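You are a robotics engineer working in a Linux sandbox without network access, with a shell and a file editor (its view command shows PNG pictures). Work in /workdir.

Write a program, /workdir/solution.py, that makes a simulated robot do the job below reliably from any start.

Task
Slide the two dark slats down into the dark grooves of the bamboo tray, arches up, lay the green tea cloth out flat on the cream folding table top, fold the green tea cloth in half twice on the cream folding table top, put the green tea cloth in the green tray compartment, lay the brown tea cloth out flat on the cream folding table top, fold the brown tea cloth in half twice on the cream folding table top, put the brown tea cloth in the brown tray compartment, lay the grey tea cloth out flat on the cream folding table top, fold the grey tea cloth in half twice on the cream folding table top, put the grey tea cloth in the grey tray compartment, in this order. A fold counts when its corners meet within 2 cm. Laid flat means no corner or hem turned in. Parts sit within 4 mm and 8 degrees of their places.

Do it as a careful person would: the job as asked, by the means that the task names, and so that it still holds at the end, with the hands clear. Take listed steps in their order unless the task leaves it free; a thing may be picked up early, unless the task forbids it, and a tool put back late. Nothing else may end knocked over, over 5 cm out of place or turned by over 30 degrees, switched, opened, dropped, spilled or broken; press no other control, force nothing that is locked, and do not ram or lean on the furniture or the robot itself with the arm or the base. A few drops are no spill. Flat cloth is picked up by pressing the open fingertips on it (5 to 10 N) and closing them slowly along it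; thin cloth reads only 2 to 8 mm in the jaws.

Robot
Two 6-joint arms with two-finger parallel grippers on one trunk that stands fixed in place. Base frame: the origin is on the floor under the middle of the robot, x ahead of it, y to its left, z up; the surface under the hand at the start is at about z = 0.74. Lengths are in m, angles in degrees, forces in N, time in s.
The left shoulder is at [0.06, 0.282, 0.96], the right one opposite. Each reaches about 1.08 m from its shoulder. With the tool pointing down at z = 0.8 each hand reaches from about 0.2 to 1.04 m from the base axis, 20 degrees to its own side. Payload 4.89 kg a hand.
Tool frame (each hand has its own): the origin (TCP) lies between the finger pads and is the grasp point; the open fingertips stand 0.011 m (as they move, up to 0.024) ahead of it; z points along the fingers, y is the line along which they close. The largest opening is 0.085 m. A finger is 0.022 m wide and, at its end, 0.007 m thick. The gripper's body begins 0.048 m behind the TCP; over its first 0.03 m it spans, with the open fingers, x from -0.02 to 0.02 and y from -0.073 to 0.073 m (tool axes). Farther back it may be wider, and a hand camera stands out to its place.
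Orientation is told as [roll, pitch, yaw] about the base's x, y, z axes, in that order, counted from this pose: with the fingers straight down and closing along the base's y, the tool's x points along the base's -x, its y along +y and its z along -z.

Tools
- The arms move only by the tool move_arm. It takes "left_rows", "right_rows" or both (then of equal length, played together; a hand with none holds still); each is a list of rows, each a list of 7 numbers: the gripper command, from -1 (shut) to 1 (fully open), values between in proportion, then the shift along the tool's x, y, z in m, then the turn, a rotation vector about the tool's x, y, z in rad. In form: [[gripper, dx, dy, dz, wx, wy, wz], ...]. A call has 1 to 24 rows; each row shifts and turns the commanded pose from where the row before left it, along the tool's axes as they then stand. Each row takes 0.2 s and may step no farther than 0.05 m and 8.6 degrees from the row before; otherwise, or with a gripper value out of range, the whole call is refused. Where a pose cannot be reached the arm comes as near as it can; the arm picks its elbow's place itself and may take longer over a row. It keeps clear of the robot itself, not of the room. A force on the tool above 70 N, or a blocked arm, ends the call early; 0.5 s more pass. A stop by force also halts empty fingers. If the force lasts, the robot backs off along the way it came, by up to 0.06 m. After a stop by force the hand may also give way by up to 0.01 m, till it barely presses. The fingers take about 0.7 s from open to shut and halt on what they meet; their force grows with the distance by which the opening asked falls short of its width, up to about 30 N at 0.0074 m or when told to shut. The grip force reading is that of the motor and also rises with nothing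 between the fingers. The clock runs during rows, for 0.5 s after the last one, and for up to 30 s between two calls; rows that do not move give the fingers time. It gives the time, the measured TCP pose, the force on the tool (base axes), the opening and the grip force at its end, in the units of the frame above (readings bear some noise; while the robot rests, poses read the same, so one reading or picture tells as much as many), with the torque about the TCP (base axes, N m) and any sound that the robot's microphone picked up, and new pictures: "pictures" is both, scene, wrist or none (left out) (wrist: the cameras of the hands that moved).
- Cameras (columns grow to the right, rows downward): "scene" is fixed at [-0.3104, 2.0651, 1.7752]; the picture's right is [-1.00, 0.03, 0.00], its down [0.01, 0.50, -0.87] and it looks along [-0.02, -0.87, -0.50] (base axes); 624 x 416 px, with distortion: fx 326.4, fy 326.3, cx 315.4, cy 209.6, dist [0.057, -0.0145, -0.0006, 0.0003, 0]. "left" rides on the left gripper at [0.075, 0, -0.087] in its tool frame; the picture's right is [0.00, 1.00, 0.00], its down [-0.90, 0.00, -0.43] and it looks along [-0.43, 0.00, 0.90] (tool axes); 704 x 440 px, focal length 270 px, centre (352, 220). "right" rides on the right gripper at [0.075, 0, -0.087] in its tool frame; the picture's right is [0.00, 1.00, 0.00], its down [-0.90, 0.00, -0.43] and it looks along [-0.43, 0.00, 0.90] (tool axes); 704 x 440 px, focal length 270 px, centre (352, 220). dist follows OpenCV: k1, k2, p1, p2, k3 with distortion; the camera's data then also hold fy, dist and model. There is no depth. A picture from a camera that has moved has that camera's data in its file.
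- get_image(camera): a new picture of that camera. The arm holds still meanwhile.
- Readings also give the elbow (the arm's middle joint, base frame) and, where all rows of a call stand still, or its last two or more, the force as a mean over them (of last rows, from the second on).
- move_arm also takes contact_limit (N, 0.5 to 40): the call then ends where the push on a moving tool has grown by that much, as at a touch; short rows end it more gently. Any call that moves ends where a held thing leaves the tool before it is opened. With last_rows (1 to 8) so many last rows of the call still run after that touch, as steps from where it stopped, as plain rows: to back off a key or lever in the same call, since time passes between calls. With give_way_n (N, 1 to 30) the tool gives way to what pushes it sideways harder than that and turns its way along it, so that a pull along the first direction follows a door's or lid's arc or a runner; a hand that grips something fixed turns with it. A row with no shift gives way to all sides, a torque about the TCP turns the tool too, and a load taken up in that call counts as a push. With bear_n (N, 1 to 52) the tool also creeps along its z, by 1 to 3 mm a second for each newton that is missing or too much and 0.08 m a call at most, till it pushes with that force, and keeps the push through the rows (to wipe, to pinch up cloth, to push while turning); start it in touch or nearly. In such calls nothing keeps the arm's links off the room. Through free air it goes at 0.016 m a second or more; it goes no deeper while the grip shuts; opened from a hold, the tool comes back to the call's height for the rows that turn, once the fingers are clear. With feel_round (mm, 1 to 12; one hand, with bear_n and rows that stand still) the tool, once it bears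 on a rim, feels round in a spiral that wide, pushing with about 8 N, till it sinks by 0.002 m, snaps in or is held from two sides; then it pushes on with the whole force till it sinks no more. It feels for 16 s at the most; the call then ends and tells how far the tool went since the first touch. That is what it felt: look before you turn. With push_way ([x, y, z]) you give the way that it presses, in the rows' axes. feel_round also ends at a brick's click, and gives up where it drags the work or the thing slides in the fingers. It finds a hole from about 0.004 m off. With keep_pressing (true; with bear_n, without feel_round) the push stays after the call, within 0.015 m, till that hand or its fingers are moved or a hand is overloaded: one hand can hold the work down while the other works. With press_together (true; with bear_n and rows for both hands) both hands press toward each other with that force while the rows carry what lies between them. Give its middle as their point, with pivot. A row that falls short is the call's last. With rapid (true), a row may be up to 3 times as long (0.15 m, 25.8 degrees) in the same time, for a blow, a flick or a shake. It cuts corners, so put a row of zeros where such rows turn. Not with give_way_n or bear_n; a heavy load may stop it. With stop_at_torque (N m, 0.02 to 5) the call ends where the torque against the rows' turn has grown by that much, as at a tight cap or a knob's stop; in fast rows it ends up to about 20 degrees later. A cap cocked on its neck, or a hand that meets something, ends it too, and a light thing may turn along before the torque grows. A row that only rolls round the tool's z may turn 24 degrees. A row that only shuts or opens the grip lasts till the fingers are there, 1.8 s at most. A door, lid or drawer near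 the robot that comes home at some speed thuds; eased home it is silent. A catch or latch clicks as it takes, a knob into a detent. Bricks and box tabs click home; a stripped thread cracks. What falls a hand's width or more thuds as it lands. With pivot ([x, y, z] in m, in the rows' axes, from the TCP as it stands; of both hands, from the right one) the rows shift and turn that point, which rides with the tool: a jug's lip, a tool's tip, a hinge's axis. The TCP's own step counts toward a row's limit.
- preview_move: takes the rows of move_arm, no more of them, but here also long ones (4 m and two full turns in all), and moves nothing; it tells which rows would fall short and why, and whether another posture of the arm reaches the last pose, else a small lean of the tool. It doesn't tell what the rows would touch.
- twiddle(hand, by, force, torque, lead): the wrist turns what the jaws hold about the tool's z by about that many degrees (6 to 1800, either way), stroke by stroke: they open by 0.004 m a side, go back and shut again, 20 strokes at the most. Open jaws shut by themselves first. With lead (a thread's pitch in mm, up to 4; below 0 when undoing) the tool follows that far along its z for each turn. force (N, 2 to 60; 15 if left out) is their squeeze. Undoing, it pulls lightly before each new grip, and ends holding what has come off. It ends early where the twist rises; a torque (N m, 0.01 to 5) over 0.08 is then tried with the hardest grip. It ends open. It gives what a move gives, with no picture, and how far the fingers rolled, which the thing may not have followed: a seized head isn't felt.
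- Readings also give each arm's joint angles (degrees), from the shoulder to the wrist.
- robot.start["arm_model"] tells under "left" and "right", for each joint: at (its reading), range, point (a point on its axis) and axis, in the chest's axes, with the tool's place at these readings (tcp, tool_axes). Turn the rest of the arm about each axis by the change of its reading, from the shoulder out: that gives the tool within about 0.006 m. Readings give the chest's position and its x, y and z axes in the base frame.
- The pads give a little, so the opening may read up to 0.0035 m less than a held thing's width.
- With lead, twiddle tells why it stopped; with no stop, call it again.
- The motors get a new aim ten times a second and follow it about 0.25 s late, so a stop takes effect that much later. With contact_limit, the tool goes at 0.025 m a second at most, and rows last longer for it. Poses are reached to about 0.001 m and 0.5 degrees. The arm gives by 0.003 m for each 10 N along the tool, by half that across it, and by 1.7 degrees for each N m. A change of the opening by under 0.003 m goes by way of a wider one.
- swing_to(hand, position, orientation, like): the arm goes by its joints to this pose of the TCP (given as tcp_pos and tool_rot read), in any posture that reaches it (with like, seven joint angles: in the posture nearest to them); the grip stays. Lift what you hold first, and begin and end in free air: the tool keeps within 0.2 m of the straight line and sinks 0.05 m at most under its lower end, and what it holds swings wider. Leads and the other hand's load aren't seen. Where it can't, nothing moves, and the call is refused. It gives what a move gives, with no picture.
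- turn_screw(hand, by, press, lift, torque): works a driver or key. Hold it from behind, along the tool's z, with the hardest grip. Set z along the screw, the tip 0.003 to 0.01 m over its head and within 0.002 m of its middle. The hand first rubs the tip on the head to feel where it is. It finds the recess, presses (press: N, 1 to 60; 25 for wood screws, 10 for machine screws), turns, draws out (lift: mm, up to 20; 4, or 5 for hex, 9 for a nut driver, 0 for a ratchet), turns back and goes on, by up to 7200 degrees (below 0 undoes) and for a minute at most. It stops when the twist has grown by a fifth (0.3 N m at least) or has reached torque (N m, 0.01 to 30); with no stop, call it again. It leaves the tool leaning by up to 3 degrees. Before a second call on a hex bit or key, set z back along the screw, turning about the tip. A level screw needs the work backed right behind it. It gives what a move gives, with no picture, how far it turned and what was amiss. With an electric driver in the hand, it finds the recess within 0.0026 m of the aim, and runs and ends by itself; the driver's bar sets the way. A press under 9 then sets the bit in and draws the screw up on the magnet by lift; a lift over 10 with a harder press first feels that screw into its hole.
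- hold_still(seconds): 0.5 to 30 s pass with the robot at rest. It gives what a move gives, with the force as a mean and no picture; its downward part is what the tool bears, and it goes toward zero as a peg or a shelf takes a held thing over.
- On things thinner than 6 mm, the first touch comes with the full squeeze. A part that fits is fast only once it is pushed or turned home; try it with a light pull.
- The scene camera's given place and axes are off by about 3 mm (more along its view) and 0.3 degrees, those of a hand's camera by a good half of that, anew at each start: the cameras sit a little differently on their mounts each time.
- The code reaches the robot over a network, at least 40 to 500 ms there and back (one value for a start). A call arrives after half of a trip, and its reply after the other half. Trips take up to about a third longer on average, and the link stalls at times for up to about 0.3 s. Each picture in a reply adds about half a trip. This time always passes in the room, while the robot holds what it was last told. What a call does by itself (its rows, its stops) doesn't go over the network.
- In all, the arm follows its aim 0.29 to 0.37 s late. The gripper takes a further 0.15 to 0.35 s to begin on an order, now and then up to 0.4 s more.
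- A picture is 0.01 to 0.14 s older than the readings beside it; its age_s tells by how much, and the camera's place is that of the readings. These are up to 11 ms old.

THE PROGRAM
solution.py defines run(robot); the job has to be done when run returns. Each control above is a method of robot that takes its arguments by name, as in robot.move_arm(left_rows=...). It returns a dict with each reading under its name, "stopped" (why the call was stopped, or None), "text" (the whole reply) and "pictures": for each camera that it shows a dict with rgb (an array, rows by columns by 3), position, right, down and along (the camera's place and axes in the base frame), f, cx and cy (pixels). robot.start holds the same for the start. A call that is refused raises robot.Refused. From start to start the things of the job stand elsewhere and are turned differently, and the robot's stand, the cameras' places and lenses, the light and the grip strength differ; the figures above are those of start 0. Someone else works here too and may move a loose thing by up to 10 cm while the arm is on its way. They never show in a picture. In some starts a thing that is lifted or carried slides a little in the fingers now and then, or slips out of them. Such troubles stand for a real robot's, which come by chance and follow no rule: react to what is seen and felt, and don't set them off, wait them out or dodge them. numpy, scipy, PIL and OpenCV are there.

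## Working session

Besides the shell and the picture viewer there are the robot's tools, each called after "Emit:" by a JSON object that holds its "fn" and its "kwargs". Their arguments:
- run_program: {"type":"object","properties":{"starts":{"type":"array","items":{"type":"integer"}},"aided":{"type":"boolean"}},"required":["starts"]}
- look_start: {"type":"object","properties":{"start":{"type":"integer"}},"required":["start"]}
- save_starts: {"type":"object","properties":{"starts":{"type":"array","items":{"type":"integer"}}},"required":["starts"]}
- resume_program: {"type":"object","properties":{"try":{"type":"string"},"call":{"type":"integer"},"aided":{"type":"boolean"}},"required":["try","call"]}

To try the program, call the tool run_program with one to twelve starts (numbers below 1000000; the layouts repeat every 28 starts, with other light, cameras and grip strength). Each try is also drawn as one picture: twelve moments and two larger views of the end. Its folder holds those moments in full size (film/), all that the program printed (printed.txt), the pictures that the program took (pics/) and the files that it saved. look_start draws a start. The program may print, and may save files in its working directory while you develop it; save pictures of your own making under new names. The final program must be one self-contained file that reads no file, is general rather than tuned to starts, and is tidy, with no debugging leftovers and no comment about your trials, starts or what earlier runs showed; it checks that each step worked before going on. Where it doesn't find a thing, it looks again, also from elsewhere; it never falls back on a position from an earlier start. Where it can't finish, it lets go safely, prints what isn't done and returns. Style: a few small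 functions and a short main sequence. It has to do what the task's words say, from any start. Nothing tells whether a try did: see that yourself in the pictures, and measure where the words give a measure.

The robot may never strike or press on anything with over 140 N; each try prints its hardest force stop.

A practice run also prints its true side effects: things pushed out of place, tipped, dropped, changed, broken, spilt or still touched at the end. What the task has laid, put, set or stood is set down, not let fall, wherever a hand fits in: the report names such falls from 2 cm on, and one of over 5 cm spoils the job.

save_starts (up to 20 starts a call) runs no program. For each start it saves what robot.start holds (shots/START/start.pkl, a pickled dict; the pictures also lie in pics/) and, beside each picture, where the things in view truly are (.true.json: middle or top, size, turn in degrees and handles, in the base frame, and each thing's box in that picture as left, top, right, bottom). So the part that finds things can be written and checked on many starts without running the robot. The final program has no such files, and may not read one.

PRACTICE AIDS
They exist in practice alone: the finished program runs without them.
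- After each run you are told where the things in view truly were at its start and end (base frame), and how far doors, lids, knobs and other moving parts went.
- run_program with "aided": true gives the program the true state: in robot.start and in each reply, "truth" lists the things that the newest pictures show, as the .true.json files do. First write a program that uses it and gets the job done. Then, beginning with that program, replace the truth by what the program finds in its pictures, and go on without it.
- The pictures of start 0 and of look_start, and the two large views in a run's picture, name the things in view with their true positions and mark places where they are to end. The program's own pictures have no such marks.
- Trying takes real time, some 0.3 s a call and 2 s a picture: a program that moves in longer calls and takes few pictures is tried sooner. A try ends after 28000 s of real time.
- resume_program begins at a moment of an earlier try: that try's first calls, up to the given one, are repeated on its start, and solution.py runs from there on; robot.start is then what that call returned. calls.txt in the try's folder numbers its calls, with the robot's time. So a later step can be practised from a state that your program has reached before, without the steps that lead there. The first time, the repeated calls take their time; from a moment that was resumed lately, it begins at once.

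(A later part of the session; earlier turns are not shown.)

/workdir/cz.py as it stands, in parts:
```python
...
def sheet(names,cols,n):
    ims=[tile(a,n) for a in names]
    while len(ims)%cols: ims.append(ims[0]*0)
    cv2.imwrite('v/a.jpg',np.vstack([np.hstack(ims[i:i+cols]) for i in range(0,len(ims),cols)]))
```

```bash
cd /workdir; cat dev/p5_fold.py dev/p6_main.py
```

```text
# ---------------------------------------------------------------- folding

# The fingertips' way down with a hanging fold: distance from its end, height and lean.
FIRST_SLOPE = ((0.205, 0.135, 0), (0.14, 0.095, 10), (0.09, 0.06, 25), (0.05, 0.028, 43), (0.02, 0.011, 43), (0, 0.008, 43))
SECOND_SLOPE = ((0.195, 0.135, 0), (0.195, 0.055, 0), (0.15, 0.055, 5), (0.1, 0.05, 25), (0.03, 0.018, 43), (0, 0.009, 43))
TRAY_SLOPE = ((0.135, 0.155, 0), (0.125, 0.135, 0), (0.08, 0.11, 7), (0.025, 0.07, 13), (-0.02, 0.038, 20), (-0.04, 0.024, 20),
              (-0.038, 0.016, 20))
MEET = 0.0205                       # the corners of a fold lie nearer to each other than this
CARRY, SHIFT = 'H', 0.003  #dbg


class Untidy(Exception):
    """The cloth has to be laid out anew; cloth is what was seen of it, if it still lies folded."""

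    def __init__(self, cloth=None):
        self.cloth = cloth


def filled_box(cloth, angle, size):
    """The box round the folded cloth, which has to be of about that size and well filled."""
    box = cloth.outline is not None and box_round(cloth.outline, angle)
    if box: log('rect?', (box.size * 1000).round(), round(box.angle), cloth.area / box.size.prod())  #dbg
    if not box or np.any(np.abs(box.size - size) > 0.035) or cloth.area < 0.75 * box.size.prod():
        raise Untidy()
    return box


def free_corners(square, angle):
    """The places of the folded cloth's own corners that show, and the place that a covered one must then have."""
    across = np.degrees(np.angle(grain(square.stripes * (square.depth > 0.012)))) / 2
    frame = Box(square.outline.mean(0), angle + wrap(across - angle, 180), (0, 0))
    frame.axes[1] *= -1
    points, run = frame.local(square.outline), np.arange(-0.05, 0.07, 0.001)
    shown = points[[np.argmax(points @ heading(turn)) for turn in range(-72, -17, 9)]]
    band = shown[:, 1].mean() + np.arange(0.012, 0.03, 0.001)
    light = ndimage.uniform_filter1d(square.plan.at(square.stripes, frame.place(run[:, None], band)).mean(1), 5)
    stripe = run[49:][np.argmax(light[49:] * ndimage.maximum_filter1d(light, 13)[:-49])]
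    spine = points[np.abs(points[:, 0] - stripe) < 0.012, 1].max(initial=0)
    fold = points[np.abs(points[:, 1] - band.mean()) < 0.01, 0].min(initial=0)
    covered = min(stripe + 0.02, 2 * fold + SIDE + 0.01 - shown[:, 0].max()), spine - SIDE / 2 - 0.002
    return frame.place(*np.vstack([shown, covered]).T)


def carried(p, old, new):
    """The pose that is to the new box as p is to the old one."""
    return np.r_[new.place(*old.local(p[:2])), p[2], p[3] + wrap(new.angle - old.angle), old.axes @ p[4:] @ new.axes]


def stepped(goals, old, new, steps):
    """Each hand's poses at these (distance, height, lean) along the new box, from its place in it."""
    return {hand: [leaning(shifted(carried(p, old, new), along * new.axes[0], height), lean * new.axes[0])
                   for along, height, lean in steps] for hand, p in goals.items()}


def lay_doubled(arms, goals, line, new, slope, gap, stretch=0.):
    """Lifts the pinched fold line till both halves hang, and draws them down the slope till the line is at the new box."""
    along, height, lean = slope[0]
    goals, ways = {**goals, 'left': shifted(goals['left'], stretch * unit(goals['left'][:2] - line.centre))}, {hand: [] for hand in goals}
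    for share in np.linspace(0, 1, 7):
        frame = Box(line.centre + share * (new.place(along, 0) - line.centre), line.angle + share * wrap(new.angle - line.angle), line.size)
        for hand, way in stepped(goals, line, frame, [(0, height, 0)]).items():
            ways[hand] += way
    if not arms.move(ways, step=0.035, rest=3):
        return False
    if stretch: log('HANG2', keep('hang', pic=arms.picture('right')))  #dbg
    if not arms.move(stepped(goals, line, new, slope[1:]), step=0.03):
        return False
    if len(holding(arms, goals)) < 2:
        return False
    arms.play({hand: [shifted(arms.aim[hand], 0.36 * gap * k * new.axes[0], 0.36 * gap * k) for k in (0.3, 0.7, 1, 1, 1)]
               for hand in goals}, dict.fromkeys(goals, gap))
    return arms.move(stepped(goals, line, new, ((-0.03, 0.015, 43), (-0.04, 0.035, 43))), step=0.01)


def fold_first(arms, scene, cloth):
    """Doubles the flat cloth across its stripes, between the middles of two hems; gives the strip."""
    across = np.degrees(np.angle(grain(cloth.stripes * (cloth.depth > 0.008)))) / 2
    corners = cloth.corners(scene.spot.angle + 90 * (abs(wrap(across - scene.spot.angle, 180)) > 45))[1]
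    hems = {'right': cloth.arc(corners[0], corners[3]), 'left': cloth.arc(corners[1], corners[2])}
    middles = {hand: hem[np.argmin(np.abs(np.linalg.norm(hem - hem[0], axis=1) - np.linalg.norm(hem - hem[-1], axis=1)))]
               for hand, hem in hems.items()}
    along = unit(middles['left'] - middles['right'])
    line = Box((middles['left'] + middles['right']) / 2, bearing(along) - 90, (SIDE, SIDE))
    new = Box(scene.spot.place(-0.01, 0.105), scene.spot.angle - 90, line.size)
    goals = edge_poses(scene, {'right': middles['right'] + 0.014 * along, 'left': middles['left'] - 0.014 * along})
    if goals: draw(cloth.plan.name, cloth, list(goals.values()))  #dbg
    if not goals:
        lift_by_one(arms, scene, cloth, cloth.sharp_points())
    elif len(pinch(arms, goals)) == 2 and lay_doubled(arms, goals, line, new, FIRST_SLOPE, 0.014):
        return look_at_strip(arms, scene)
    raise Untidy()


def middle_poses(scene, strip):
    """The box along the strip towards its upper half to be, and the hands' poses at both ends of the line across it."""
    box, corners = strip.corners(scene.spot.angle)
    line = Box(np.mean([tip.xy for tip in corners], 0), bearing(corners[0].xy + corners[3].xy - corners[1].xy - corners[2].xy), box.size)
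    row = line.place(-SHIFT, np.arange(0.1, -0.1, -0.001))
    row = row[strip.plan.at(strip.depth, row) > 0.003][10:][-106:]
    line.centre = row.mean(0)
    goals = {'right': tilted(row[0], line.angle % 360 - 90, 3), 'left': tilted(row[-1], line.angle % 360 - 270, 15)}
    draw(strip.plan.name, strip, list(goals.values()))  #dbg
    return line, goals


def fold_second(arms, scene, strip):
    """Pinches up both layers across the strip's middle and draws the halves in over the table's edge; gives the square."""
    gap, new = 0.037, Box(scene.spot.place(-0.06, 0.045), scene.spot.angle + 90, strip.box.size)
    for _ in range(6):
        line, goals = middle_poses(scene, strip)
        held, width = pinch(arms, goals, gap=gap, force=10), arms.width('right')
        if len(held) == 2 and 0.0028 < width < 0.0062:
            if lay_doubled(arms, goals, line, new, SECOND_SLOPE, 0.018, 0.003):
                return look_at_square(arms, scene, 'left', new.place(SIDE / 4, 0), new.angle)
            raise Untidy()
        arms.move({hand: [raised(p, 0.006)] for hand, p in goals.items()}, step=0.01)
        smooth_out(arms, goals, gap + 0.006)
        gap = min(0.038, gap + 0.001) if width < 0.004 else gap - 0.002
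        strip = look_at_strip(arms, scene)
    raise Untidy(strip)


def look_at_strip(arms, scene):
    """Gives the strip if its corners meet, with its ends drawn apart first if a ridge shortens it."""
    for is_last in (False, True):
        strip = look_at_cloth(arms, scene, scene.spot.place(-0.01, 0.04), 0.36)
        box = strip.box = filled_box(strip, scene.spot.angle, (SIDE, SIDE / 2))
        strip.corner = strip.corners(box.angle)[1][3].xy + 0.01 * box.axes[1]
        short, reach = SIDE + 0.008 - box.size[0], box.size[0] / 2 - 0.025
        goals = edge_poses(scene, {'right': box.place(-reach, -0.015), 'left': box.place(reach, -0.015)})
        if is_last or short < 0.006 or not goals:
            return approved(arms, scene, strip, 2 * max(box.size - (SIDE + 0.005, SIDE / 2 + 0.005)))
        log('stretch', short)  #dbg
        rub(arms, goals, {'right': -(short / 2 + 0.003) * box.axes[0], 'left': (short / 2 + 0.003) * box.axes[0]})


def approved(arms, scene, cloth, apart):
    """Gives the folded cloth back if its corners, that far apart, meet, or if there is no time left to do it over."""
    log(cloth.plan.name, 'SPREAD', round(cloth.box.angle), round(cloth.box.size[0], 2), round(apart * 1000))  #dbg
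    scene.is_neat = scene.is_neat and apart <= MEET
    if apart > MEET and spare_time(arms, scene) > 0:
        raise Untidy(cloth)
    return cloth


def measured(arms, scene, square, angle):
    """Gives the square if its corners meet, with its box, whose first side runs from the last fold to the hems."""
    square.box = filled_box(square, angle, (SIDE / 2, SIDE / 2))
    corners = free_corners(square, angle)
    square.corner = corners[-1]
    return approved(arms, scene, square, np.linalg.norm(corners[:, None] - corners, axis=2).max())


def look_at_square(arms, scene, hand, xy, angle):
    return measured(arms, scene, look_at_cloth(arms, scene, xy, 0.28, hand), angle)


def open_out(arms, scene, cloth):
    """Lifts the folded cloth by its uppermost corner and draws it out on the table again; gives what drag gives."""
    box, is_in_tray = cloth.box, scene.tray.holds(cloth.box.centre)
    xy, inward = cloth.corner - np.sign(box.local(cloth.corner)) * (0.027, 0.016) @ box.axes, bearing(box.centre - cloth.corner)
    if is_in_tray:
        box = compartment(scene)
        xy = box.place(*np.clip(box.local(xy), -0.05, 0.05))
    arms.travel({'left': scene.park['left']})
    goal = pose(xy, 0.004 + FLOOR * is_in_tray, wrap(box.angle - 90, 180))
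    draw(cloth.plan.name, cloth, [goal]); log('OPENOUT')  #dbg
    if pinch_top(arms, 'right', goal, inward, 0.029, 4.5):
        return drag(arms, 'right', hang(arms, scene, 'right', inward))
    return None if is_in_tray else []


def slide_square(arms, scene, square):
    """Slides the square under two fingertips till its last fold faces its compartment; gives what is then seen of it."""
    approach(arms, {'right': pose(square.box.centre, -0.003, square.box.angle)}, 0.07)
    press(arms, 0.07, {'right': np.zeros((8, 2))}, 4)
    start = arms.aim['right']
    end = in_reach('right', pose(compartment(scene).place(0.205, 0), start[2] - TABLE_Z, scene.tray.angle))
    arms.play({'right': np.linspace(start, end, 25)[1:]}, bear_n=4)
    return look_at_square(arms, scene, 'right', end[:2], scene.tray.angle)


def take_folded(arms, scene, square):
    """Pins the folded cloth with one finger, scoops up its last fold with the other and lifts it by all its layers."""
    gap = 0.03
    for tries in range(6):
        box = square.box
        row = box.place(np.arange(-0.1, 0.1, 0.001), 0)
        edge = row[square.plan.at(square.depth, row) > 0.0005][0]
        goal = pose(edge + (gap / 2 - 0.004) * box.axes[0], 0.003, box.angle - 90, 5 * box.axes[0])
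        draw(square.plan.name, square, [goal]); log('scoop', gap)  #dbg
        approach(arms, {'right': goal}, gap)
        nip(arms, {'right': 0.5 * box.axes[0]}, gap, 8)
        width = arms.width('right')
        if 0.0026 < width < (0.0055 if tries < 3 else 0.008):
            arms.move({'right': [raised(arms.aim['right'], 0.125)]}, step=0.025)
            return
        low = raised(arms.aim['right'], -0.018)
        arms.move({'right': [low]}, step=0.01)
        arms.play({'right': [shifted(low, -share * gap / 2 * box.axes[0]) for share in (0, 0, 0.25, 0.5, 0.75, 1)]},
                  {'right': gap * np.array([0.25, 0.5, 0.75, 1, 1, 1])})
        gap += 0.002 if width < 0.004 else -0.003
        square = look_at_square(arms, scene, 'right', box.centre, box.angle)
    raise Untidy(square)


def put_in_tray(arms, scene):
    """Draws the hanging square over the tray's rim into its compartment, with the fingers trailing."""
    patch = compartment(scene)
    path = [pose(patch.place(across, -0.003), height, patch.angle - 90, lean * patch.axes[0]) for across, height, lean in TRAY_SLOPE]
    if arms.move({'right': path[:1]}, step=0.02, turn=6, rest=4) and lay(arms, {'right': path}) and holding(arms, ['right']):
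        let_go(arms, ['right'], 0.018)
        arms.move({'right': [shifted(path[-1], -0.015 * patch.axes[0], 0.02)]}, step=0.01)
    else:
        raise Untidy()


def stripes(plan):
    ridges = cv2.morphologyEx(-plan.dark, cv2.MORPH_TOPHAT, disc(5))
    return opened(plan.seen & (ridges > 0.3) & ~plan.tint('bamboo'), 1)


def cloth_on_patch(plan, empty, patch, colour):
    """The folded cloth on the patch of its own colour, where only a step into its shadow shows its edge."""
    outward = (plan.xy - patch.centre) / np.linalg.norm(plan.xy - patch.centre, axis=2, keepdims=True).clip(1e-3)
    now, before = ((np.dstack(np.gradient(cv2.GaussianBlur(dark, (0, 0), 0.8))[::-1]) * outward).sum(2)
                   for dark in (plan.dark, empty.at(empty.dark, plan.xy)))
    steps = (now - before > 0.018 + 0.25 * ndimage.maximum_filter(np.abs(before), 7)) & patch.holds(plan.xy, 0.002)
    bamboo = (empty.at(empty.tint('bamboo') * 1., plan.xy) > 0.99) & patch.holds(plan.xy, (0.02, 0.008))
    edges = steps | bamboo & opened(np.linalg.norm(plan.hue - TINTS[colour], axis=2) < 0.13, 1)
    return Cloth(plan, ~grown(~hull(np.any([np.zeros_like(edges), *patches(plan, edges, 25e-6, 0)], 0)), 1))


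def compartment(scene):
    return Box(scene.tray.place(0, scene.places[scene.colour]), scene.tray.angle, PAD)


def look_in_tray(arms, scene):
    return look(arms, 'right', compartment(scene).centre, OVERHEAD, scene.tray.angle, 0.2, FLOOR)


def lies_smooth(scene, plan):
    """Whether the cloth lies in its compartment, off the rims, with both its upper stripes straight and whole."""
    patch = compartment(scene)
    lines = grown(stripes(plan) & patch.holds(plan.xy, (0.0125, 0.0075)), 3) * 1.
    across, along = np.mgrid[-0.075:0.075:0.001, -0.075:0.075:0.001]
    lengths = np.array([plan.at(lines, patch.place(across + slant * along, along)).sum(1) for slant in np.linspace(-0.3, 0.3, 21)])
    length = np.minimum(lengths[:, :-52], ndimage.maximum_filter(lengths, (7, 17))[:, 52:]).max()
    spilt = plan.at(plan.tint(scene.colour) * 1., patch.place(np.array([[-0.092], [0.092]]), along[0])).sum()
    log(plan.name, 'intray', length, spilt)  #dbg
    return length > 116 and spilt < 15


# ---------------------------------------------------------------- the job

class Scene:
    """What has been found so far."""

    def __init__(self):
        self.basket = self.home = None
        self.rough = []


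def store(arms, scene, square):
    """Puts the folded cloth in its compartment and checks how it lies there."""
    arms.travel({'left': scene.park['left']})
    with suppress(Trouble):
        sight_tray(arms, scene, scene.places[scene.colour])
    empty = look_in_tray(arms, scene)
    log(empty.name, 'empty')  #dbg
    take_folded(arms, scene, slide_square(arms, scene, square) if CARRY == 'S' else square)
    put_in_tray(arms, scene)
    plan = look_in_tray(arms, scene)
    smooth = lies_smooth(scene, plan)
    square = measured(arms, scene, cloth_on_patch(plan, empty, compartment(scene), scene.colour), scene.tray.angle)
    if not smooth:
        approved(arms, scene, square, SIDE)


def put_away(arms, scene, colour):
    """Lays that cloth out, folds it twice and puts it in its compartment; what comes out untidy is done again."""
    scene.colour, scene.is_new, laid = colour, True, None
    for _ in range(20):
        cloth = flatten(arms, scene, fetch(arms, scene) if laid is None else laid)
        laid = None
        log('FLAT', arms.reply['time_s']); variant()  #dbg
        try:
            if cloth:
                store(arms, scene, fold_second(arms, scene, fold_first(arms, scene, cloth)))
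                log('PLACED', arms.reply['time_s'])  #dbg
                scene.rough += [] if scene.is_neat else [colour]
                return
        except Untidy as untidy:
            laid = open_out(arms, scene, untidy.cloth) if untidy.cloth else put_down(arms, scene)
    raise Trouble(f'the {colour} cloth does not come out neatly folded')


def survey_table(arms, scene):
    """Finds the table and the basket, and draws the basket up beside the tray."""
    find_table(arms, scene)
    plan_work(scene)
    find_basket(arms, scene, scene.tray.place(0.25, 0.04))
    scene.home = scene.basket
    slide_basket(arms, scene, scene.near, 1, 0.1)


def put_basket_back(arms, scene):
    if dist(scene.basket.centre, scene.aside.centre) < 0.15:
        slide_basket(arms, scene, scene.near, -1, 0.13)
    slide_basket(arms, scene, scene.home, 1, 0.1)


def clear_hands(arms, scene):
    """Sets down what is still held and takes the open hands up, clear of everything."""
    if scene.home:
        put_down(arms, scene)
    for hand in holding(arms, SHOULDER):
        if not arms.gap[hand]:
            arms.move({hand: [pose(arms.aim[hand], 0, arms.aim[hand][3])]}, step=0.005, contact_limit=3)
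            let_go(arms, [hand], SLAT_GAP)
    arms.travel({hand: raised(p, 0.02) for hand, p in arms.aim.items()}, clear=0.2)
    arms.grip(SHOULDER, OPEN)


def run(robot):
    arms, scene = Arms(robot), Scene()
    steps = [('finding the tray', find_tray), ('seating the slats', seat_slats), ('clearing the table', survey_table),
             *((f'putting the {colour} cloth away', partial(put_away, colour=colour)) for colour in COLOURS),
             ('putting the basket back', put_basket_back)]
    try:
        while steps:
            steps[0][1](arms, scene)
            steps.pop(0)
    except (Trouble, robot.Refused) as trouble:
        print(f'Stopped: {trouble}. Not done:', ', '.join(name for name, _ in steps))
    for colour in scene.rough:
        print(f'Not done: the {colour} cloth is in its compartment, but was not laid flat and folded within 2 cm.')
    if not steps and not scene.rough:
        print('The slats are seated and the three cloths lie folded in the tray.')
    with suppress(Trouble, robot.Refused):
        clear_hands(arms, scene)
```

```bash
cd /workdir; cat dev/p4_cloth.py
```

```text
# ---------------------------------------------------------------- handling cloth

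PINCH = 0.035                       # the opening with which cloth is pinched up
INSET = 0.007                       # of the fingertips from its edge
HOLDING = 0.0012                    # the least opening with cloth in the jaws
HANG = 0.36                         # the height at which a cloth held by a corner is off the table
ALLOWANCE = 3500                    # s for the whole job
RANDOM = np.random.default_rng(0)


def clear_of(box, height, hand, p, gap):
    middles, radii = balls(hand, p, gap)
    aside = np.linalg.norm(np.maximum(0, np.abs(box.local(middles[:, :2])) - box.size / 2), axis=1)
    above = middles[:, 2] - TABLE_Z
    return np.all((np.hypot(aside, np.maximum(0, above - height)) > radii + 0.002) & (above > radii - 0.004))


def tilted(xy, yaw, tilt):
    """The pose in which both fingertips touch the table at xy, leaning that far along their width."""
    edge = 0.011 * np.sign(tilt) * min(1, abs(tilt) / 10)
    return pose(xy + edge * np.cos(np.radians(tilt)) * heading(yaw), edge * np.sin(np.radians(tilt)), yaw,
                tilt * heading(yaw))


def table_pose(scene, hand, xy, yaw):
    """The most upright pose with that yaw whose two fingertips touch the table at xy, or None."""
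    outward = np.sign(heading(yaw) @ (xy - SHOULDER[hand][:2]))
    for tilt in outward * np.arange(0, 40, 3):
        p = tilted(xy, yaw, tilt)
        if reaches(hand, raised(p, 0.01)):
            return p if all(clear_of(box, 0.04, hand, p, PINCH + 0.006) for box in (scene.basket, scene.shelf)) else None


def table_poses(scene, hand, place, ridge):
    """(cost, pose) for each way round in which the hand can pinch up a ridge of nearly that bearing."""
    found = []
    for yaw in wrap(ridge, 180) + np.array([-180, 0, 180]):
        options = [(np.inf, None)]
        for turn in sorted(range(-60, 61, 10), key=abs):
            p = table_pose(scene, hand, place(yaw + turn), yaw + turn) if abs(turn) / 2 < options[-1][0] else None
            if p is not None and abs(turn) / 2 + np.hypot(*p[4:]) < options[-1][0]:
                options.append((abs(turn) / 2 + np.hypot(*p[4:]), p))
        found += options[1:][-1:]
    return found


def tip_poses(scene, hand, cloth, tip, ridge):
    return table_poses(scene, hand, lambda yaw: cloth.pinch_place(tip.xy, yaw + 90, PINCH, INSET), ridge)


def holding(arms, hands):
    return [hand for hand in hands if arms.width(hand) > HOLDING]


def press(arms, gaps, slides, force):
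    """Keeps the fingertips pressed on the table while they open or shut and slide by these steps."""
    paths = {hand: [arms.aim[hand] + np.r_[step, 0, 0.1 * (k % 2), 0, 0] for k, step in enumerate(steps)]
             for hand, steps in slides.items()}
    arms.play(paths, dict.fromkeys(paths, gaps), bear_n=force)


def approach(arms, goals, gap):
    arms.travel(goals, dict.fromkeys(goals, gap), clear=0.07)
    arms.move({hand: [raised(p, 0.025), raised(p, 0.004)] for hand, p in goals.items()}, step=0.03)


def give(goals, hand):
    """The way in which a closing hand yields towards the other one, so that the cloth between them isn't stretched."""
    line = unit(np.mean([p[:2] for p in goals.values()], 0) - goals[hand][:2])
    return line * abs(line @ heading(goals[hand][3] + 90))


def nip(arms, yields, gap, force):
    """Presses the open fingertips down, closes them slowly and lifts a little; each hand yields by a share of its stroke."""
    gaps = np.r_[[gap] * 4, np.linspace(gap, 0, int(gap / 0.004)), 0, 0]
    press(arms, gaps, {hand: np.outer(gap - np.r_[gap, gap, gaps[:-2]], way) for hand, way in yields.items()}, force)
    arms.move({hand: [raised(arms.aim[hand], 0.025)] for hand in yields}, rest=1)
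    log('pinch', {h: round(arms.width(h) * 1000, 1) for h in yields})  #dbg


def pinch(arms, goals, inward=None, gap=PINCH, force=7):
    """Pinches the cloth up at these poses, if need be again and farther inward; gives the hands that then hold it."""
    approach(arms, goals, gap)
    empty = list(goals)
    for retry in range(3):
        if retry:
            arms.play({hand: [arms.aim[hand]] * 3 for hand in empty}, dict.fromkeys(empty, gap))
            deeper = {hand: 0.004 * retry * heading(inward[hand]) if inward else (0, 0) for hand in empty}
            arms.move({hand: [shifted(goals[hand], deeper[hand], height) for height in (0.02, 0.004)] for hand in empty})
        nip(arms, {hand: 0.3 * give(goals, hand) for hand in empty}, gap, force + 1.5 * retry)
        empty = [hand for hand in goals if arms.width(hand) <= HOLDING]
        if not empty:
            break
    return holding(arms, goals)


def pinch_top(arms, hand, goal, inward, gap=PINCH, force=7):
    """Pinches up the uppermost layer, more lightly and farther inward if others come along; True if cloth is held."""
    for retry in range(3):
        goals = {hand: shifted(goal, 0.005 * retry * heading(inward))}
        if not pinch(arms, goals, {hand: inward}, gap, force) or arms.width(hand) < 0.003 or retry == 2:
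            return bool(holding(arms, [hand]))
        arms.move({hand: [raised(goals[hand], 0.006)]}, step=0.01)
        smooth_out(arms, [hand], gap)
        gap, force = min(gap - 0.003, 0.029), 4


def lay_path(end, way, length, run=0.):
    """The slope along which hanging cloth is lowered, so that it trails behind the hand and is dragged by run."""
    slope = [(length + 0.025 + run, length + 0.02), (length - 0.01 + 0.3 * run, length - 0.02),
             (0.48 * length, 0.52 * length), (0.025, 0.04), (-0.004, 0.018), (0, 0.004)]
    return [shifted(end, -back * way, height) for back, height in slope]


def lay(arms, paths):
    if any(np.linalg.norm(in_reach(hand, path[0])[:3] - arms.aim[hand][:3]) > 0.03 for hand, path in paths.items()):
        if not arms.move({hand: path[:1] for hand, path in paths.items()}):
            return False
    return arms.move(paths, step=0.03)


def let_go(arms, hands, gap=0.035):
    arms.play({hand: [raised(arms.aim[hand], 0.002)] * 4 for hand in hands}, dict.fromkeys(hands, gap))


def smooth_out(arms, hands, gap=PINCH + 0.008):
    """Opens the fingers along the cloth, which spreads what they had pinched up."""
    gaps = np.r_[0, 0, 0, np.linspace(0, gap, 7)[1:], gap, gap]
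    held = {hand: arms.aim[hand] for hand in hands}
    press(arms, gaps, {hand: np.outer(np.r_[0, 0, gaps[:-2]] / -2, give(held, hand)) for hand in hands}, 2.5)


def hang(arms, scene, hand, inward=None):
    """Lifts the cloth till it hangs free from that hand; gives the path for laying it out towards the front."""
    here, way = arms.aim[hand], scene.spot.angle + 75
    end = pose(scene.spot.place(0.04, 0.1), 0.002, here[3] if inward is None else here[3] + way + 180 - inward)
    azimuth = arm_plane(hand, end)[0]
    end[3] = azimuth + wrap(end[3] - azimuth)
    path = lay_path(end, heading(way), HANG - 0.04)
    path[0] = raised(path[0], 0.04)
    arms.move({hand: [pose(here, HANG, here[3], here[4:]), path[0]]})
    return path


def drag(arms, hand, path):
    """Lays the hanging cloth out along the path; gives a list with the held corner's place and score."""
    laid = lay(arms, {hand: path})
    let_go(arms, [hand])
    return [(path[-1], 1.)] if laid else []


def put_down(arms, scene):
    """Lowers whatever the hands still hold on to the free part of the table."""
    hands = [hand for hand in holding(arms, SHOULDER) if arms.gap[hand] == 0]
    if len(hands) == 1:
        arms.travel({hand: scene.park[hand] for hand in SHOULDER if hand not in hands})
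        return drag(arms, hands[0], hang(arms, scene, hands[0]))
    if hands:
        ends = laid_poses(scene, arms.aim, 0)
        swing(arms, {hand: raised(p, 0.15) for hand, p in ends.items()}, 0.02)
        arms.move({hand: [raised(p, 0.012)] for hand, p in ends.items()})
        let_go(arms, hands)
    return []


def laid_poses(scene, held, sense):
    """Where the two hands end if they lay the cloth down towards the table's front (1) or its back (-1)."""
    span, turn = dist(*held.values()), scene.spot.angle - wrap(bearing(held['left'] - held['right']) - 90) - 90
    return {hand: pose(scene.spot.place(along - 0.085, sense * (SIDE / 2 - 0.02)), 0.001, held[hand][3] + turn)
            for hand, along in (('right', 0), ('left', span))}


def swing(arms, ends, height):
    """Takes the two hands up and over to their poses, keeping the distance between them."""
    held = dict(arms.aim)
    span, angle = dist(*held.values()), bearing(held['left'] - held['right'])
    turn = wrap(bearing(ends['left'] - ends['right']) - angle)
    ways = {hand: [raised(p, height)] for hand, p in held.items()}
    for share in np.linspace(0.25, 1, 4):
        right, left = (ways[hand][0] + share * (ends[hand] - ways[hand][0]) for hand in ('right', 'left'))
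        left[:2] = right[:2] + span * heading(angle + share * turn)
        ways['right'].append(right)
        ways['left'].append(left)
    return arms.move(ways)


def over_edge(scene, path):
    """The path with a start from which the cloth's lower hem is drawn over the table's front edge."""
    out = scene.table.size[1] / 2 + 0.035 - scene.table.local(path[-1][:2])[1]
    way = scene.table.axes[1]
    return [shifted(path[-1], back * way, height) for back, height in
            ((out, SIDE), (out, SIDE - 0.11), (0.13, 0.11))] + path[-3:]


def spread(arms, scene, sense):
    """With the cloth in both hands: lifts it, pulls its upper edge taut and lays it down."""
    way, along = sense * scene.spot.axes[1], scene.spot.axes[0]
    ends = laid_poses(scene, arms.aim, sense)
    log('sense', sense, [round(wrap(p[3] - scene.spot.angle, 180)) for p in ends.values()])  #dbg
    if not swing(arms, {hand: shifted(end, -0.24 * way, SIDE + 0.01) for hand, end in ends.items()}, 0.16):
        return None
    span = dist(*arms.aim.values())
    if (arms.force('right') - arms.force('left'))[:2] @ along < 4:
        arms.move({'left': [shifted(arms.aim['left'], (0.33 - span) * along)], 'right': [arms.aim['right']]},
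                  step=0.005, contact_limit=2.5)
    if len(holding(arms, SHOULDER)) < 2:
        return None
    span = dist(arms.where('left'), arms.where('right')) - 0.008
    log('span', span)  #dbg
    ends['left'][:2] = ends['right'][:2] + span * along
    paths = {hand: lay_path(end, way, SIDE - 0.02, 0.06) for hand, end in ends.items()}
    if sense < 0 and span < SIDE - 0.01:
        paths = {hand: over_edge(scene, path) for hand, path in paths.items()}
    if not lay(arms, paths):
        return None
    smooth_out(arms, ends)
    return ends


def look_at_cloth(arms, scene, xy=None, height=0.46, hand='left'):
    xy = scene.spot.place(0.025, -0.03) if xy is None else xy
    for _ in range(2):
        plan = look(arms, hand, xy, height, scene.park[hand][3], 0.3, others=scene.park)
        free = (scene.table.holds(plan.xy, -0.004) & (scene.basket.local(plan.xy)[..., 0] < -BASKET[0] / 2 - 0.004)
                & (scene.shelf.local(plan.xy)[..., 0] > scene.shelf.size[0] / 2 + 0.004))
        cloth = Cloth(plan, plan.dyed(scene.colour) & free & ~plan.tint('blue'))
        pickle.dump({k: vars(getattr(scene, k)) for k in ('table', 'basket', 'spot', 'shelf')} | {'colour': scene.colour}, open(plan.name + '.scene', 'wb'))  #dbg
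        draw(plan.name, cloth); log(plan.name, 'area', cloth.area / SIDE ** 2)  #dbg
        if cloth.outline is None or plan.seen[grown(cloth.mask, 4)].all():
            break
        xy, height = box_round(cloth.outline, 0).centre + 0.02 * scene.spot.axes[0], 0.52
    return cloth


def is_caught(arms, scene, hand):
    """Whether the cloth shows at the same open fingertip from two different places."""
    other, share = 'left' if hand == 'right' else 'right', 1.
    for aside in (0.15, -0.15):
        goal = pose(scene.spot.place(0.18 if hand == 'left' else -0.17, aside - 0.05), HANG, scene.park[hand][3])
        arms.travel({hand: goal, other: scene.park[other]}, {hand: OPEN})
        here, pic = arms.where(hand), arms.picture(hand)
        plan = Plan(pic, hidden(pic, arms, hand), here, 0.08, here[2] - TABLE_Z + 0.005)
        keep('caught', pic=pic)  #dbg
        cells = plan.dyed(scene.colour) & plan.tint(scene.colour)
        tips = [here[:2] + side * 0.046 * heading(here[3] + 90) for side in (1, -1)]
        share = np.minimum(share, [cells[np.linalg.norm(plan.xy - tip, axis=2) < 0.02].mean() for tip in tips])
    log('caught?', hand, share)  #dbg
    return share.max() > 0.12


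def free_fingers(arms, scene):
    """Where the cloth has caught on a finger: lays it down, holds it with the other hand and draws that finger up."""
    goals = {'right': tilted(scene.spot.place(-0.02, -0.06), scene.spot.angle + 90, 0),
             'left': tilted(scene.spot.place(-0.02, 0.06), scene.spot.angle - 90, 9)}
    for hand, other, side in (('left', 'right', 1), ('right', 'left', -1)):
        if is_caught(arms, scene, hand):
            log('CAUGHT', hand)  #dbg
            arms.grip([hand], 0.01)
            lay(arms, {hand: lay_path(raised(goals[hand], 0.01), side * scene.spot.axes[1], 0.25)})
            pinch(arms, {other: goals[other]}, gap=0.045, force=10)
            arms.move({hand: [raised(goals[hand], HANG)]}, step=0.025)
            put_down(arms, scene)


def pair_worth(cloth, a, b):
    """How sure it is that these two points are neighbouring corners of the cloth."""
    span, (low, high) = dist(a.xy, b.xy), sorted((a.score, b.score))
    hem = np.clip(2 - cloth.bow(a, b) / 0.012, 0, 1) * np.clip((span - 0.7 * SIDE) / (0.2 * SIDE), 0, 1)
    return (low + (0.5 + hem) * high) * (0.15 < span < SIDE + 0.02)


def hem_points(cloth, corner):
    """Points on the two hems that meet in the tip farthest from that corner, a hand's width from the tip if possible."""
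    far = cloth.point(np.argmax(np.linalg.norm(cloth.outline - corner.xy, axis=1)))
    found = [far]
    for way in (1, -1):
        points = [cloth.point((far.index + way * k) % len(cloth.outline)) for k in range(5, 200, 5)]
        straight = list(takewhile(lambda point: cloth.bow(far, point) < 0.008 and dist(point.xy, far.xy) < 0.14, points))
        found += straight[-5:-4]
    return sorted(found, key=lambda point: -dist(point.xy, far.xy))


def pair_poses(scene, cloth, a, b):
    """The two tips by hand, the poses for pinching them up and the sense in which the cloth is then laid; or None."""
    tips = dict(zip(('right', 'left'), (a, b) if (b.xy - a.xy) @ heading(scene.spot.angle + 45) > 0 else (b, a)))
    across = heading(bearing(tips['left'].xy - tips['right'].xy) - 90)
    sense = np.sign((cloth.plan.xy[cloth.mask].mean(0) - tips['right'].xy) @ across)
    options = []
    for (cost, right), (more, left) in product(*(tip_poses(scene, hand, cloth, tip, bearing(across)) for hand, tip in tips.items())):
        goals = {'right': right, 'left': left}
        ends = laid_poses(scene, goals, sense)
        room = min(room_between(goals, PINCH), room_between(ends, 0.) + 0.01)
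        if room > 0.005 and all(abs(p[3] - arm_plane(hand, p)[0]) < 165 for hand, p in ends.items()):
            options.append((cost + more - 200 * min(room, 0.04) + 0.03 * (abs(right[3] - 45) + abs(left[3] + 135)), goals))
    return (tips, min(options, key=lambda option: option[0])[1], sense) if options else None


def choose_pair(scene, cloth, tips, is_cone):
    """pair_poses of the two tips most like neighbouring corners, else of a corner just laid and a hem point."""
    is_open = cloth.area > 0.75 * SIDE ** 2
    options = []
    for a, b in combinations(tips, 2):
        worth = pair_worth(cloth, a, b)
        found = worth > 1 and (is_open or not (a.held and b.held)) and pair_poses(scene, cloth, a, b)
        if found:
            forward, again = found[2] > 0, a.held and b.held
            options.append((worth - 0.4 * forward - (0.5 + forward) * again + 0.1 * RANDOM.normal(), found))
    best = max(options, key=lambda option: option[0], default=(0, None))
    log('worth', best[0])  #dbg
    held = [tip for tip in tips if tip.held]
    if is_cone and held and not is_open and not (best[1] and min(tip.score for tip in best[1][0].values()) > 0.5):
        log('CONE')  #dbg
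        return next(filter(None, (pair_poses(scene, cloth, held[0], point) for point in hem_points(cloth, held[0]))), best[1])
    return best[1]


def lift_by_one(arms, scene, cloth, tips):
    """Hangs the cloth up by its plainest corner and lays it out; gives what drag gives, or None if none is in reach."""
    for tip in sorted(tips, key=lambda tip: 0.1 * RANDOM.normal() - tip.score + 0.5 * tip.held + tip.angle / 500):
        for hand in ('right', 'left'):
            options = [option for turn in ((90,) if tip.angle < 68 else (45, -45))
                       for option in tip_poses(scene, hand, cloth, tip, tip.inward + turn)]
            if options:
                goal = min(options, key=lambda option: option[0] + 0.03 * abs(option[1][3] - arms.aim[hand][3]))[1]
                draw(cloth.plan.name, cloth, [goal], tips); log('single', hand, tip.score)  #dbg
                if hand == 'right':
                    arms.travel({'left': scene.park['left']})
                if not pinch_top(arms, hand, goal, tip.inward):
                    return []
                return [(place, tip.score) for place, _ in drag(arms, hand, hang(arms, scene, hand, tip.inward))]
    return None


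def lift_by_two(arms, scene, tips, goals, sense):
    """Lifts the cloth by two tips and lays it down again; gives where they then lie, each with its score."""
    log('pair', [(round(float(t.score), 2), round(t.angle)) for t in tips.values()], sense)  #dbg
    ends = len(pinch(arms, goals, {hand: tip.inward for hand, tip in tips.items()})) == 2 and spread(arms, scene, sense)
    return [(ends[hand], tips[hand].score) for hand in ends] if ends else put_down(arms, scene)


def edge_poses(scene, places):
    """Poses at these two places, with the fingers closing across the line between them and the cameras outward."""
    angle = bearing(places['left'] - places['right'])
    goals = {hand: table_pose(scene, hand, xy, angle - 180 * (hand == 'left')) for hand, xy in places.items()}
    return None if any(p is None for p in goals.values()) else goals


def rub(arms, goals, ways):
    """Presses the shut fingertips lightly on the cloth at these poses and draws it along by these ways."""
    approach(arms, goals, 0.)
    press(arms, 0., {hand: np.outer(np.r_[0, 0, 0, np.linspace(0, 1, 7)], way) for hand, way in ways.items()}, 3)


def pull_straight(arms, scene, cloth, sense):
    """Draws the cloth along by the corners that lie opposite its laid edge, which unrolls what is turned under."""
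    box, corners = cloth.corners(scene.spot.angle)
    pair = (corners[3], corners[2]) if sense > 0 else (corners[0], corners[1])
    goals = edge_poses(scene, {hand: tip.xy + 0.022 * heading(tip.inward) for hand, tip in zip(('right', 'left'), pair)})
    if goals:
        draw(cloth.plan.name, cloth, list(goals.values())); log('pull')  #dbg
        rub(arms, goals, {'right': [-0.003, -sense * 0.04] @ box.axes, 'left': [0.003, -sense * 0.04] @ box.axes})


def stroke_corner(arms, scene, cloth, k):
    """Holds the cloth down in the middle and strokes outward over that corner, to open what is puckered or turned over."""
    middle, out = cloth.plan.xy[cloth.mask].mean(0), heading(box_round(cloth.outline, scene.spot.angle).angle + 135 - 90 * k)
    hand, other = ('left', 'right') if k in (1, 2) else ('right', 'left')
    reach = ((cloth.outline - middle) @ out).max()
    flap = np.clip(0.72 * SIDE - reach, 0.019, 0.04)
    places = {hand: middle + (reach - flap) * out, other: middle - 0.085 * out}
    goals = {side: table_pose(scene, side, xy, scene.park[side][3]) for side, xy in places.items()}
    if all(p is not None for p in goals.values()) and room_between(goals, 0.) > 0:
        draw(cloth.plan.name, cloth, list(goals.values())); log('stroke', k)  #dbg
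        rub(arms, goals, {hand: (2 * flap + 0.016) * out, other: 0 * out})


def bad_corners(cloth, angle, slack=0.):
    """The numbers of the corners that are turned in or crumpled, the worst first."""
    box, corners = cloth.corners(angle)
    middle = cloth.plan.xy[cloth.mask].mean(0)
    bad = [k for k, tip in enumerate(corners) if dist(tip.xy, middle) < (0.625 if tip.angle < 106 + 6 * slack else 0.665) * SIDE
           or cloth.corner_fit(tip.xy, tip.inward)[0] < 0.85 - 0.2 * slack]
    return sorted(bad, key=lambda k: dist(corners[k].xy, middle))


def is_flat(cloth, angle, slack):
    box, corners = cloth.corners(angle)
    sides = [dist(corners[k].xy, corners[k - 1].xy) for k in range(4)]
    log('flat?', np.array(sides), np.array([c.angle for c in corners]).round(), box.size, box.angle)  #dbg
    return (cloth.area > (0.945 - 0.015 * slack) * SIDE ** 2 and min(sides) > SIDE - 0.018 - 0.002 * slack
            and not bad_corners(cloth, angle, slack))


def rate_tips(scene, cloth, laid, is_stuck):
    """The tips to choose from, with those just laid marked; where a corner stays bad, the four corners favour it."""
    tips = cloth.corners(scene.spot.angle)[1] if is_stuck else cloth.sharp_points()
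    if is_stuck:
        log('STUCK')  #dbg
        bad = bad_corners(cloth, scene.spot.angle, 1)
        for k, tip in enumerate(tips):
            tip.score, tip.inward = RANDOM.uniform(0.6, 1) + (k in bad), bearing(cloth.outline.mean(0) - tip.xy)
    for place, score in laid:
        tip = min(tips, key=lambda tip: dist(tip.xy, place))
        if dist(tip.xy, place) < 0.06:
            tip.held, tip.score = True, max(tip.score, 0.6 * score)
    return tips


def spare_time(arms, scene):
    """The time left for doing things over, with enough kept back for the cloths that are still to be put away."""
    return ALLOWANCE - arms.reply['time_s'] - 300 * (len(COLOURS) - COLOURS.index(scene.colour))


def smoothed(arms, scene, laid, sense, slack):
    """Looks at the cloth just laid and smooths it if it is nearly flat; gives what is then seen and where its laid points are."""
    cloth, angle = look_at_cloth(arms, scene), scene.spot.angle
    if sense and cloth.area > 0.82 * SIDE ** 2 and not is_flat(cloth, angle, slack):
        pull_straight(arms, scene, cloth, sense)
        laid = [(shifted(place, -sense * 0.03 * scene.spot.axes[1]), score) for place, score in laid]
        cloth = look_at_cloth(arms, scene)
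    stroked = []
    while cloth.area > 0.9 * SIDE ** 2 and len(stroked) < 2:
        bad = [k for k in bad_corners(cloth, angle, slack) if k not in stroked]
        if not bad:
            break
        stroked.append(bad[0])
        stroke_corner(arms, scene, cloth, bad[0])
        cloth = look_at_cloth(arms, scene)
    return cloth, laid


def flatten(arms, scene, laid):
    """Lifts and lays the cloth by ever better points till it lies flat; gives what is then seen of it, or None if it is lost."""
    tries, close_calls, sense = 0, 0, 0
    while arms.reply['time_s'] < ALLOWANCE:
        slack = min(1, 0.3 + close_calls / 3)
        cloth, laid = smoothed(arms, scene, laid, sense, slack)
        if cloth.outline is None or laid is None:
            return None
        share = cloth.area / SIDE ** 2
        scene.is_neat = is_flat(cloth, scene.spot.angle, slack)
        if scene.is_neat or (share > 0.9 and spare_time(arms, scene) < 0):
            return cloth
        check_time(arms)  #dbg
        close_calls += share > 0.9
        is_stuck = share > 0.85 and close_calls > 2 and RANDOM.random() < 0.6
        tips = rate_tips(scene, cloth, laid, is_stuck)
        tries = 0 if share > 0.75 else tries + 1 + (share < 0.5 and len(laid) == 2)
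        choice = tries <= 3 and choose_pair(scene, cloth, tips, len(laid) == 1)
        if choice:
            draw(cloth.plan.name, cloth, list(choice[1].values()), tips)  #dbg
            sense = -1 if is_stuck else choice[2]
            laid = lift_by_two(arms, scene, *choice[:2], sense)
            sense *= len(laid) == 2
        else:
            laid, tries, sense = lift_by_one(arms, scene, cloth, tips), 0, 0
        if not laid:
            free_fingers(arms, scene)
    raise Trouble(f'the {scene.colour} cloth does not come to lie flat')
```

```bash
cd /workdir; cat cs.py | head -50; cat off.py; python3 - <<E
import cs
names=['029_start312/k024:B','029_start312/k036:B','029_start314/k029:B','029_start315/k025:B','029_start315/k032:B','029_start316/k034:B','029_start317/k039:B','029_start318/k034:B','029_start318/k040:B','029_start319/k024:B','029_start319/k037:B','029_start321/k023:B','029_start321/k052:B','029_start321/k061:B']
print(names)
E
cat kn.py; cat sq.py
```

```text
import sys,re,glob,numpy as np,cv2,off,pickle,os
S=off.S
def before(f):
    d,k=os.path.dirname(f),os.path.basename(f)[:4]; b=None
    for l in open(d+'/log.txt'):
        if l.startswith(k): return glob.glob(f'{d}/{b}_*.pkl')[0]
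        m=re.match(r'(k\d+)_right (tray|empty)',l)
        if m: b=m[1]
def get(name):
    f=glob.glob(f'runs/{name}_*.pkl')[0]
    if os.path.exists(f[:-4]+'.scene'): return off.load(f)[0]
    A,da=off.plan_of(f); c=np.array(da['args'][0]); h=np.median(A.hue[np.linalg.norm(A.xy-c,axis=2)<0.04],0)
    col=min(S.COLOURS,key=lambda k:np.linalg.norm(h-S.TINTS[k])); r=A.pic['right']
    return S.cloth_on_patch(A,off.plan_of(before(f))[0],S.Box(c,45+S.wrap(S.bearing(r)-45,90),S.PAD),col)
def tile(name,n,half=0.095):
    name,*o=name.split(':'); angle,side={'':(45,1),'B':(135,-1),'F':(-45,1),'b':(45,-1)}[''.join(o[:1])]
    cl=get(name); pl=cl.plan; P=S.free_corners(cl,angle,side); c=S.box_round(cl.outline,45).centre; ax=np.array([S.heading(angle),side*S.heading(angle+90)])
    g=np.stack(np.meshgrid(np.linspace(-half,half,n),np.linspace(half,-half,n)),-1); xy=c+g@ax
    im=np.dstack([pl.at(pl.rgb[...,k],xy) for k in (2,1,0)]); m=pl.at(cl.depth,xy)>0.005
    im=np.clip((im*130/np.median(im[m].max(1))-130)*1.6+140,0,255).astype(np.uint8).copy()
    px=lambda p:(int(round((((p-c)@ax[0])/half+1)*(n-1)/2)),int(round((1-((p-c)@ax[1])/half)*(n-1)/2)))
    for p in cl.outline[::6]: cv2.circle(im,px(p),0,(0,255,255),1)
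    for p in P[:-1]: cv2.circle(im,px(p),3,(0,0,255),1)
    cv2.circle(im,px(P[-1]),3,(255,0,0),1)
    s=np.linalg.norm(P[:,None]-P,axis=2).max()*1000
    cv2.putText(im,f'{name[9:]} {" ".join(o)} {s:.0f}',(3,14),0,0.5,(0,0,0),2); return im,s
def sheet(names,cols,n):
    ims=[tile(a,n)[0] for a in names]
    while len(ims)%cols: ims.append(ims[0]*0)
    cv2.imwrite('v/a.jpg',np.vstack([np.hstack(ims[i:i+cols]) for i in range(0,len(ims),cols)]))
if __name__=='__main__': sheet(sys.argv[3:],int(sys.argv[1]),int(sys.argv[2]))
"""offline helpers"""
import sys,glob,pickle,types,numpy as np,cv2,time,os
sys.path.insert(0,'/workdir')
import solution as S
def mk(d): return S.Box(d['centre'],d['angle'],d['size'])
def plan_of(f):
    d=pickle.load(open(f,'rb')); pic=d['pic']; cov=np.unpackbits(d['cov']).reshape(pic['rgb'].shape[:2])
    p=S.Plan(pic,cov,*d.get('args',(d.get('xy'),0.3))); p.name='/tmp/o/x'; return p,d
def load(f):
    plan,d=plan_of(f)
    if 'table' not in d: d=pickle.load(open(f[:-4]+'.scene','rb'))
    sc=types.SimpleNamespace(**{k:mk(d[k]) for k in ('table','basket','spot','shelf') if k in d}); sc.colour=d.get('colour')
    if 'shelf' in d: free=sc.table.holds(plan.xy,-0.004)&(sc.basket.local(plan.xy)[...,0]<-S.BASKET[0]/2-0.004)&(sc.shelf.local(plan.xy)[...,0]>sc.shelf.size[0]/2+0.004)
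    else: free=sc.table.holds(plan.xy,-0.004)&(sc.basket.local(plan.xy)[...,0]>sc.basket.size[0]/2)
    return S.Cloth(plan,plan.dyed(sc.colour or guess(plan,free))&free&~plan.tint('blue')),sc
def guess(plan,free):
    m=S.blob((plan.dark>0.55)&free&plan.seen,3,3); h=np.median(plan.hue[m],0)
    return min(('green','brown','grey'),key=lambda c:np.linalg.norm(h-S.TINTS[c]))
def montage(w=250,cols=8,crop=None,out='/workdir/v/a.jpg'):
    from PIL import Image,ImageDraw
    fs=sorted(glob.glob('/tmp/o/*.jpg')); W=Image.new('RGB',(cols*w,(len(fs)+cols-1)//cols*w))
    for i,f in enumerate(fs):
        im=Image.open(f); im=(im.crop(crop) if crop else im).resize((w,w),Image.LANCZOS); ImageDraw.Draw(im).text((2,2),f[7:-4],fill=(255,255,0)); W.paste(im,(i%cols*w,i//cols*w))
    W.save(out,quality=88)
def fresh(): os.makedirs('/tmp/o',exist_ok=True); os.system('rm -f /tmp/o/*')
['029_start312/k024:B', '029_start312/k036:B', '029_start314/k029:B', '029_start315/k025:B', '029_start315/k032:B', '029_start316/k034:B', '029_start317/k039:B', '029_start318/k034:B', '029_start318/k040:B', '029_start319/k024:B', '029_start319/k037:B', '029_start321/k023:B', '029_start321/k052:B', '029_start321/k061:B']
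import sys,glob,numpy as np,cv2,off
S=off.S
def tile(name,n,half=0.04):
    name,*k=name.split(':')
    cl=off.load(glob.glob(f'runs/{name}_*.pkl')[0])[0]; pl=cl.plan; box,cs=cl.corners(45)
    mid=pl.xy[cl.mask].mean(0); k=int(k[0]) if k else np.argmin([S.dist(c.xy,mid) for c in cs]); c=cs[k].xy+0.012*S.unit(mid-cs[k].xy)
    g=np.stack(np.meshgrid(np.linspace(-half,half,n),np.linspace(half,-half,n)),-1); xy=c+g@S.Box(c,45,(1,1)).axes
    px=S.project(pl.pic,np.dstack([xy,np.full((n,n),0.742)])).astype(np.float32)
    im=cv2.remap(np.asarray(pl.pic['rgb'],np.float32),px,None,cv2.INTER_CUBIC)[...,::-1]; m=pl.at(cl.depth,xy)>0.005
    im=np.clip((im*120/np.median(im[m].max(1))-120)*1.5+130,0,255).astype(np.uint8).copy()
    cv2.putText(im,name[9:],(3,14),0,0.5,(0,0,255),1); return im
if __name__=='__main__':
    cols,n=int(sys.argv[1]),int(sys.argv[2]); ims=[tile(a,n) for a in sys.argv[3:]]
    while len(ims)%cols: ims.append(ims[0]*0)
    cv2.imwrite('v/a.jpg',np.vstack([np.hstack(ims[i:i+cols]) for i in range(0,len(ims),cols)]))
import sys,glob,re
def cases(run):
    out=[]
    for d in sorted(glob.glob(f'runs/{run}_start*')):
        for l in open(d+'/log.txt'):
            w=l.split()
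            if not w: continue
            if w[0]=='VARIANT': c=dict(d=d[5:],fold=w[1],carry=w[2],areas=[],scoops=[]); out.append(c)
            elif out and out[-1]['d']==d[5:]:
                if len(w)>1 and w[1]=='area': c['areas'].append(w[0][:4])
                if w[0]=='pinch' and 'sq' not in c: c['p']='/'.join(re.findall(r'[\d.]+',l))
                if w[0]=='HANG2': c['hang']=w[1][:4]; c['strip']=c['areas'][-1]
                if w[0]=='FOLDED' and 'hang' in c: c['sq']=c['areas'][-1]
                if w[0]=='scoop': c['last']=c['areas'][-1]
                if w[0]=='pinch' and 'last' in c and 'tray' not in c: c['scoops']+=re.findall(r'[\d.]+',l)
                if len(w)>1 and w[1]=='intray': c['tray']=w[0][:4]
    return sorted([c for c in out if 'sq' in c],key=lambda c:c['fold'])
```

```bash
cd /workdir; rm -f v/a.jpg; sed -i 's/S.free_corners(cl,angle,side)/S.free_corners(cl,angle)/' cs.py cz.py; sed -i 's/^import solution as S/import debug29 as S/' off.py; python3 - <<E
import cs
names=['029_start312/k024:B','029_start312/k036:B','029_start314/k029:B','029_start315/k025:B','029_start315/k032:B','029_start316/k034:B','029_start317/k039:B','029_start318/k034:B','029_start318/k040:B','029_start319/k024:B','029_start319/k037:B','029_start321/k023:B','029_start321/k052:B','029_start321/k061:B','029_start320/k048:B']
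cs.sheet(names,5,380)
E
```

```text
(no output)
```

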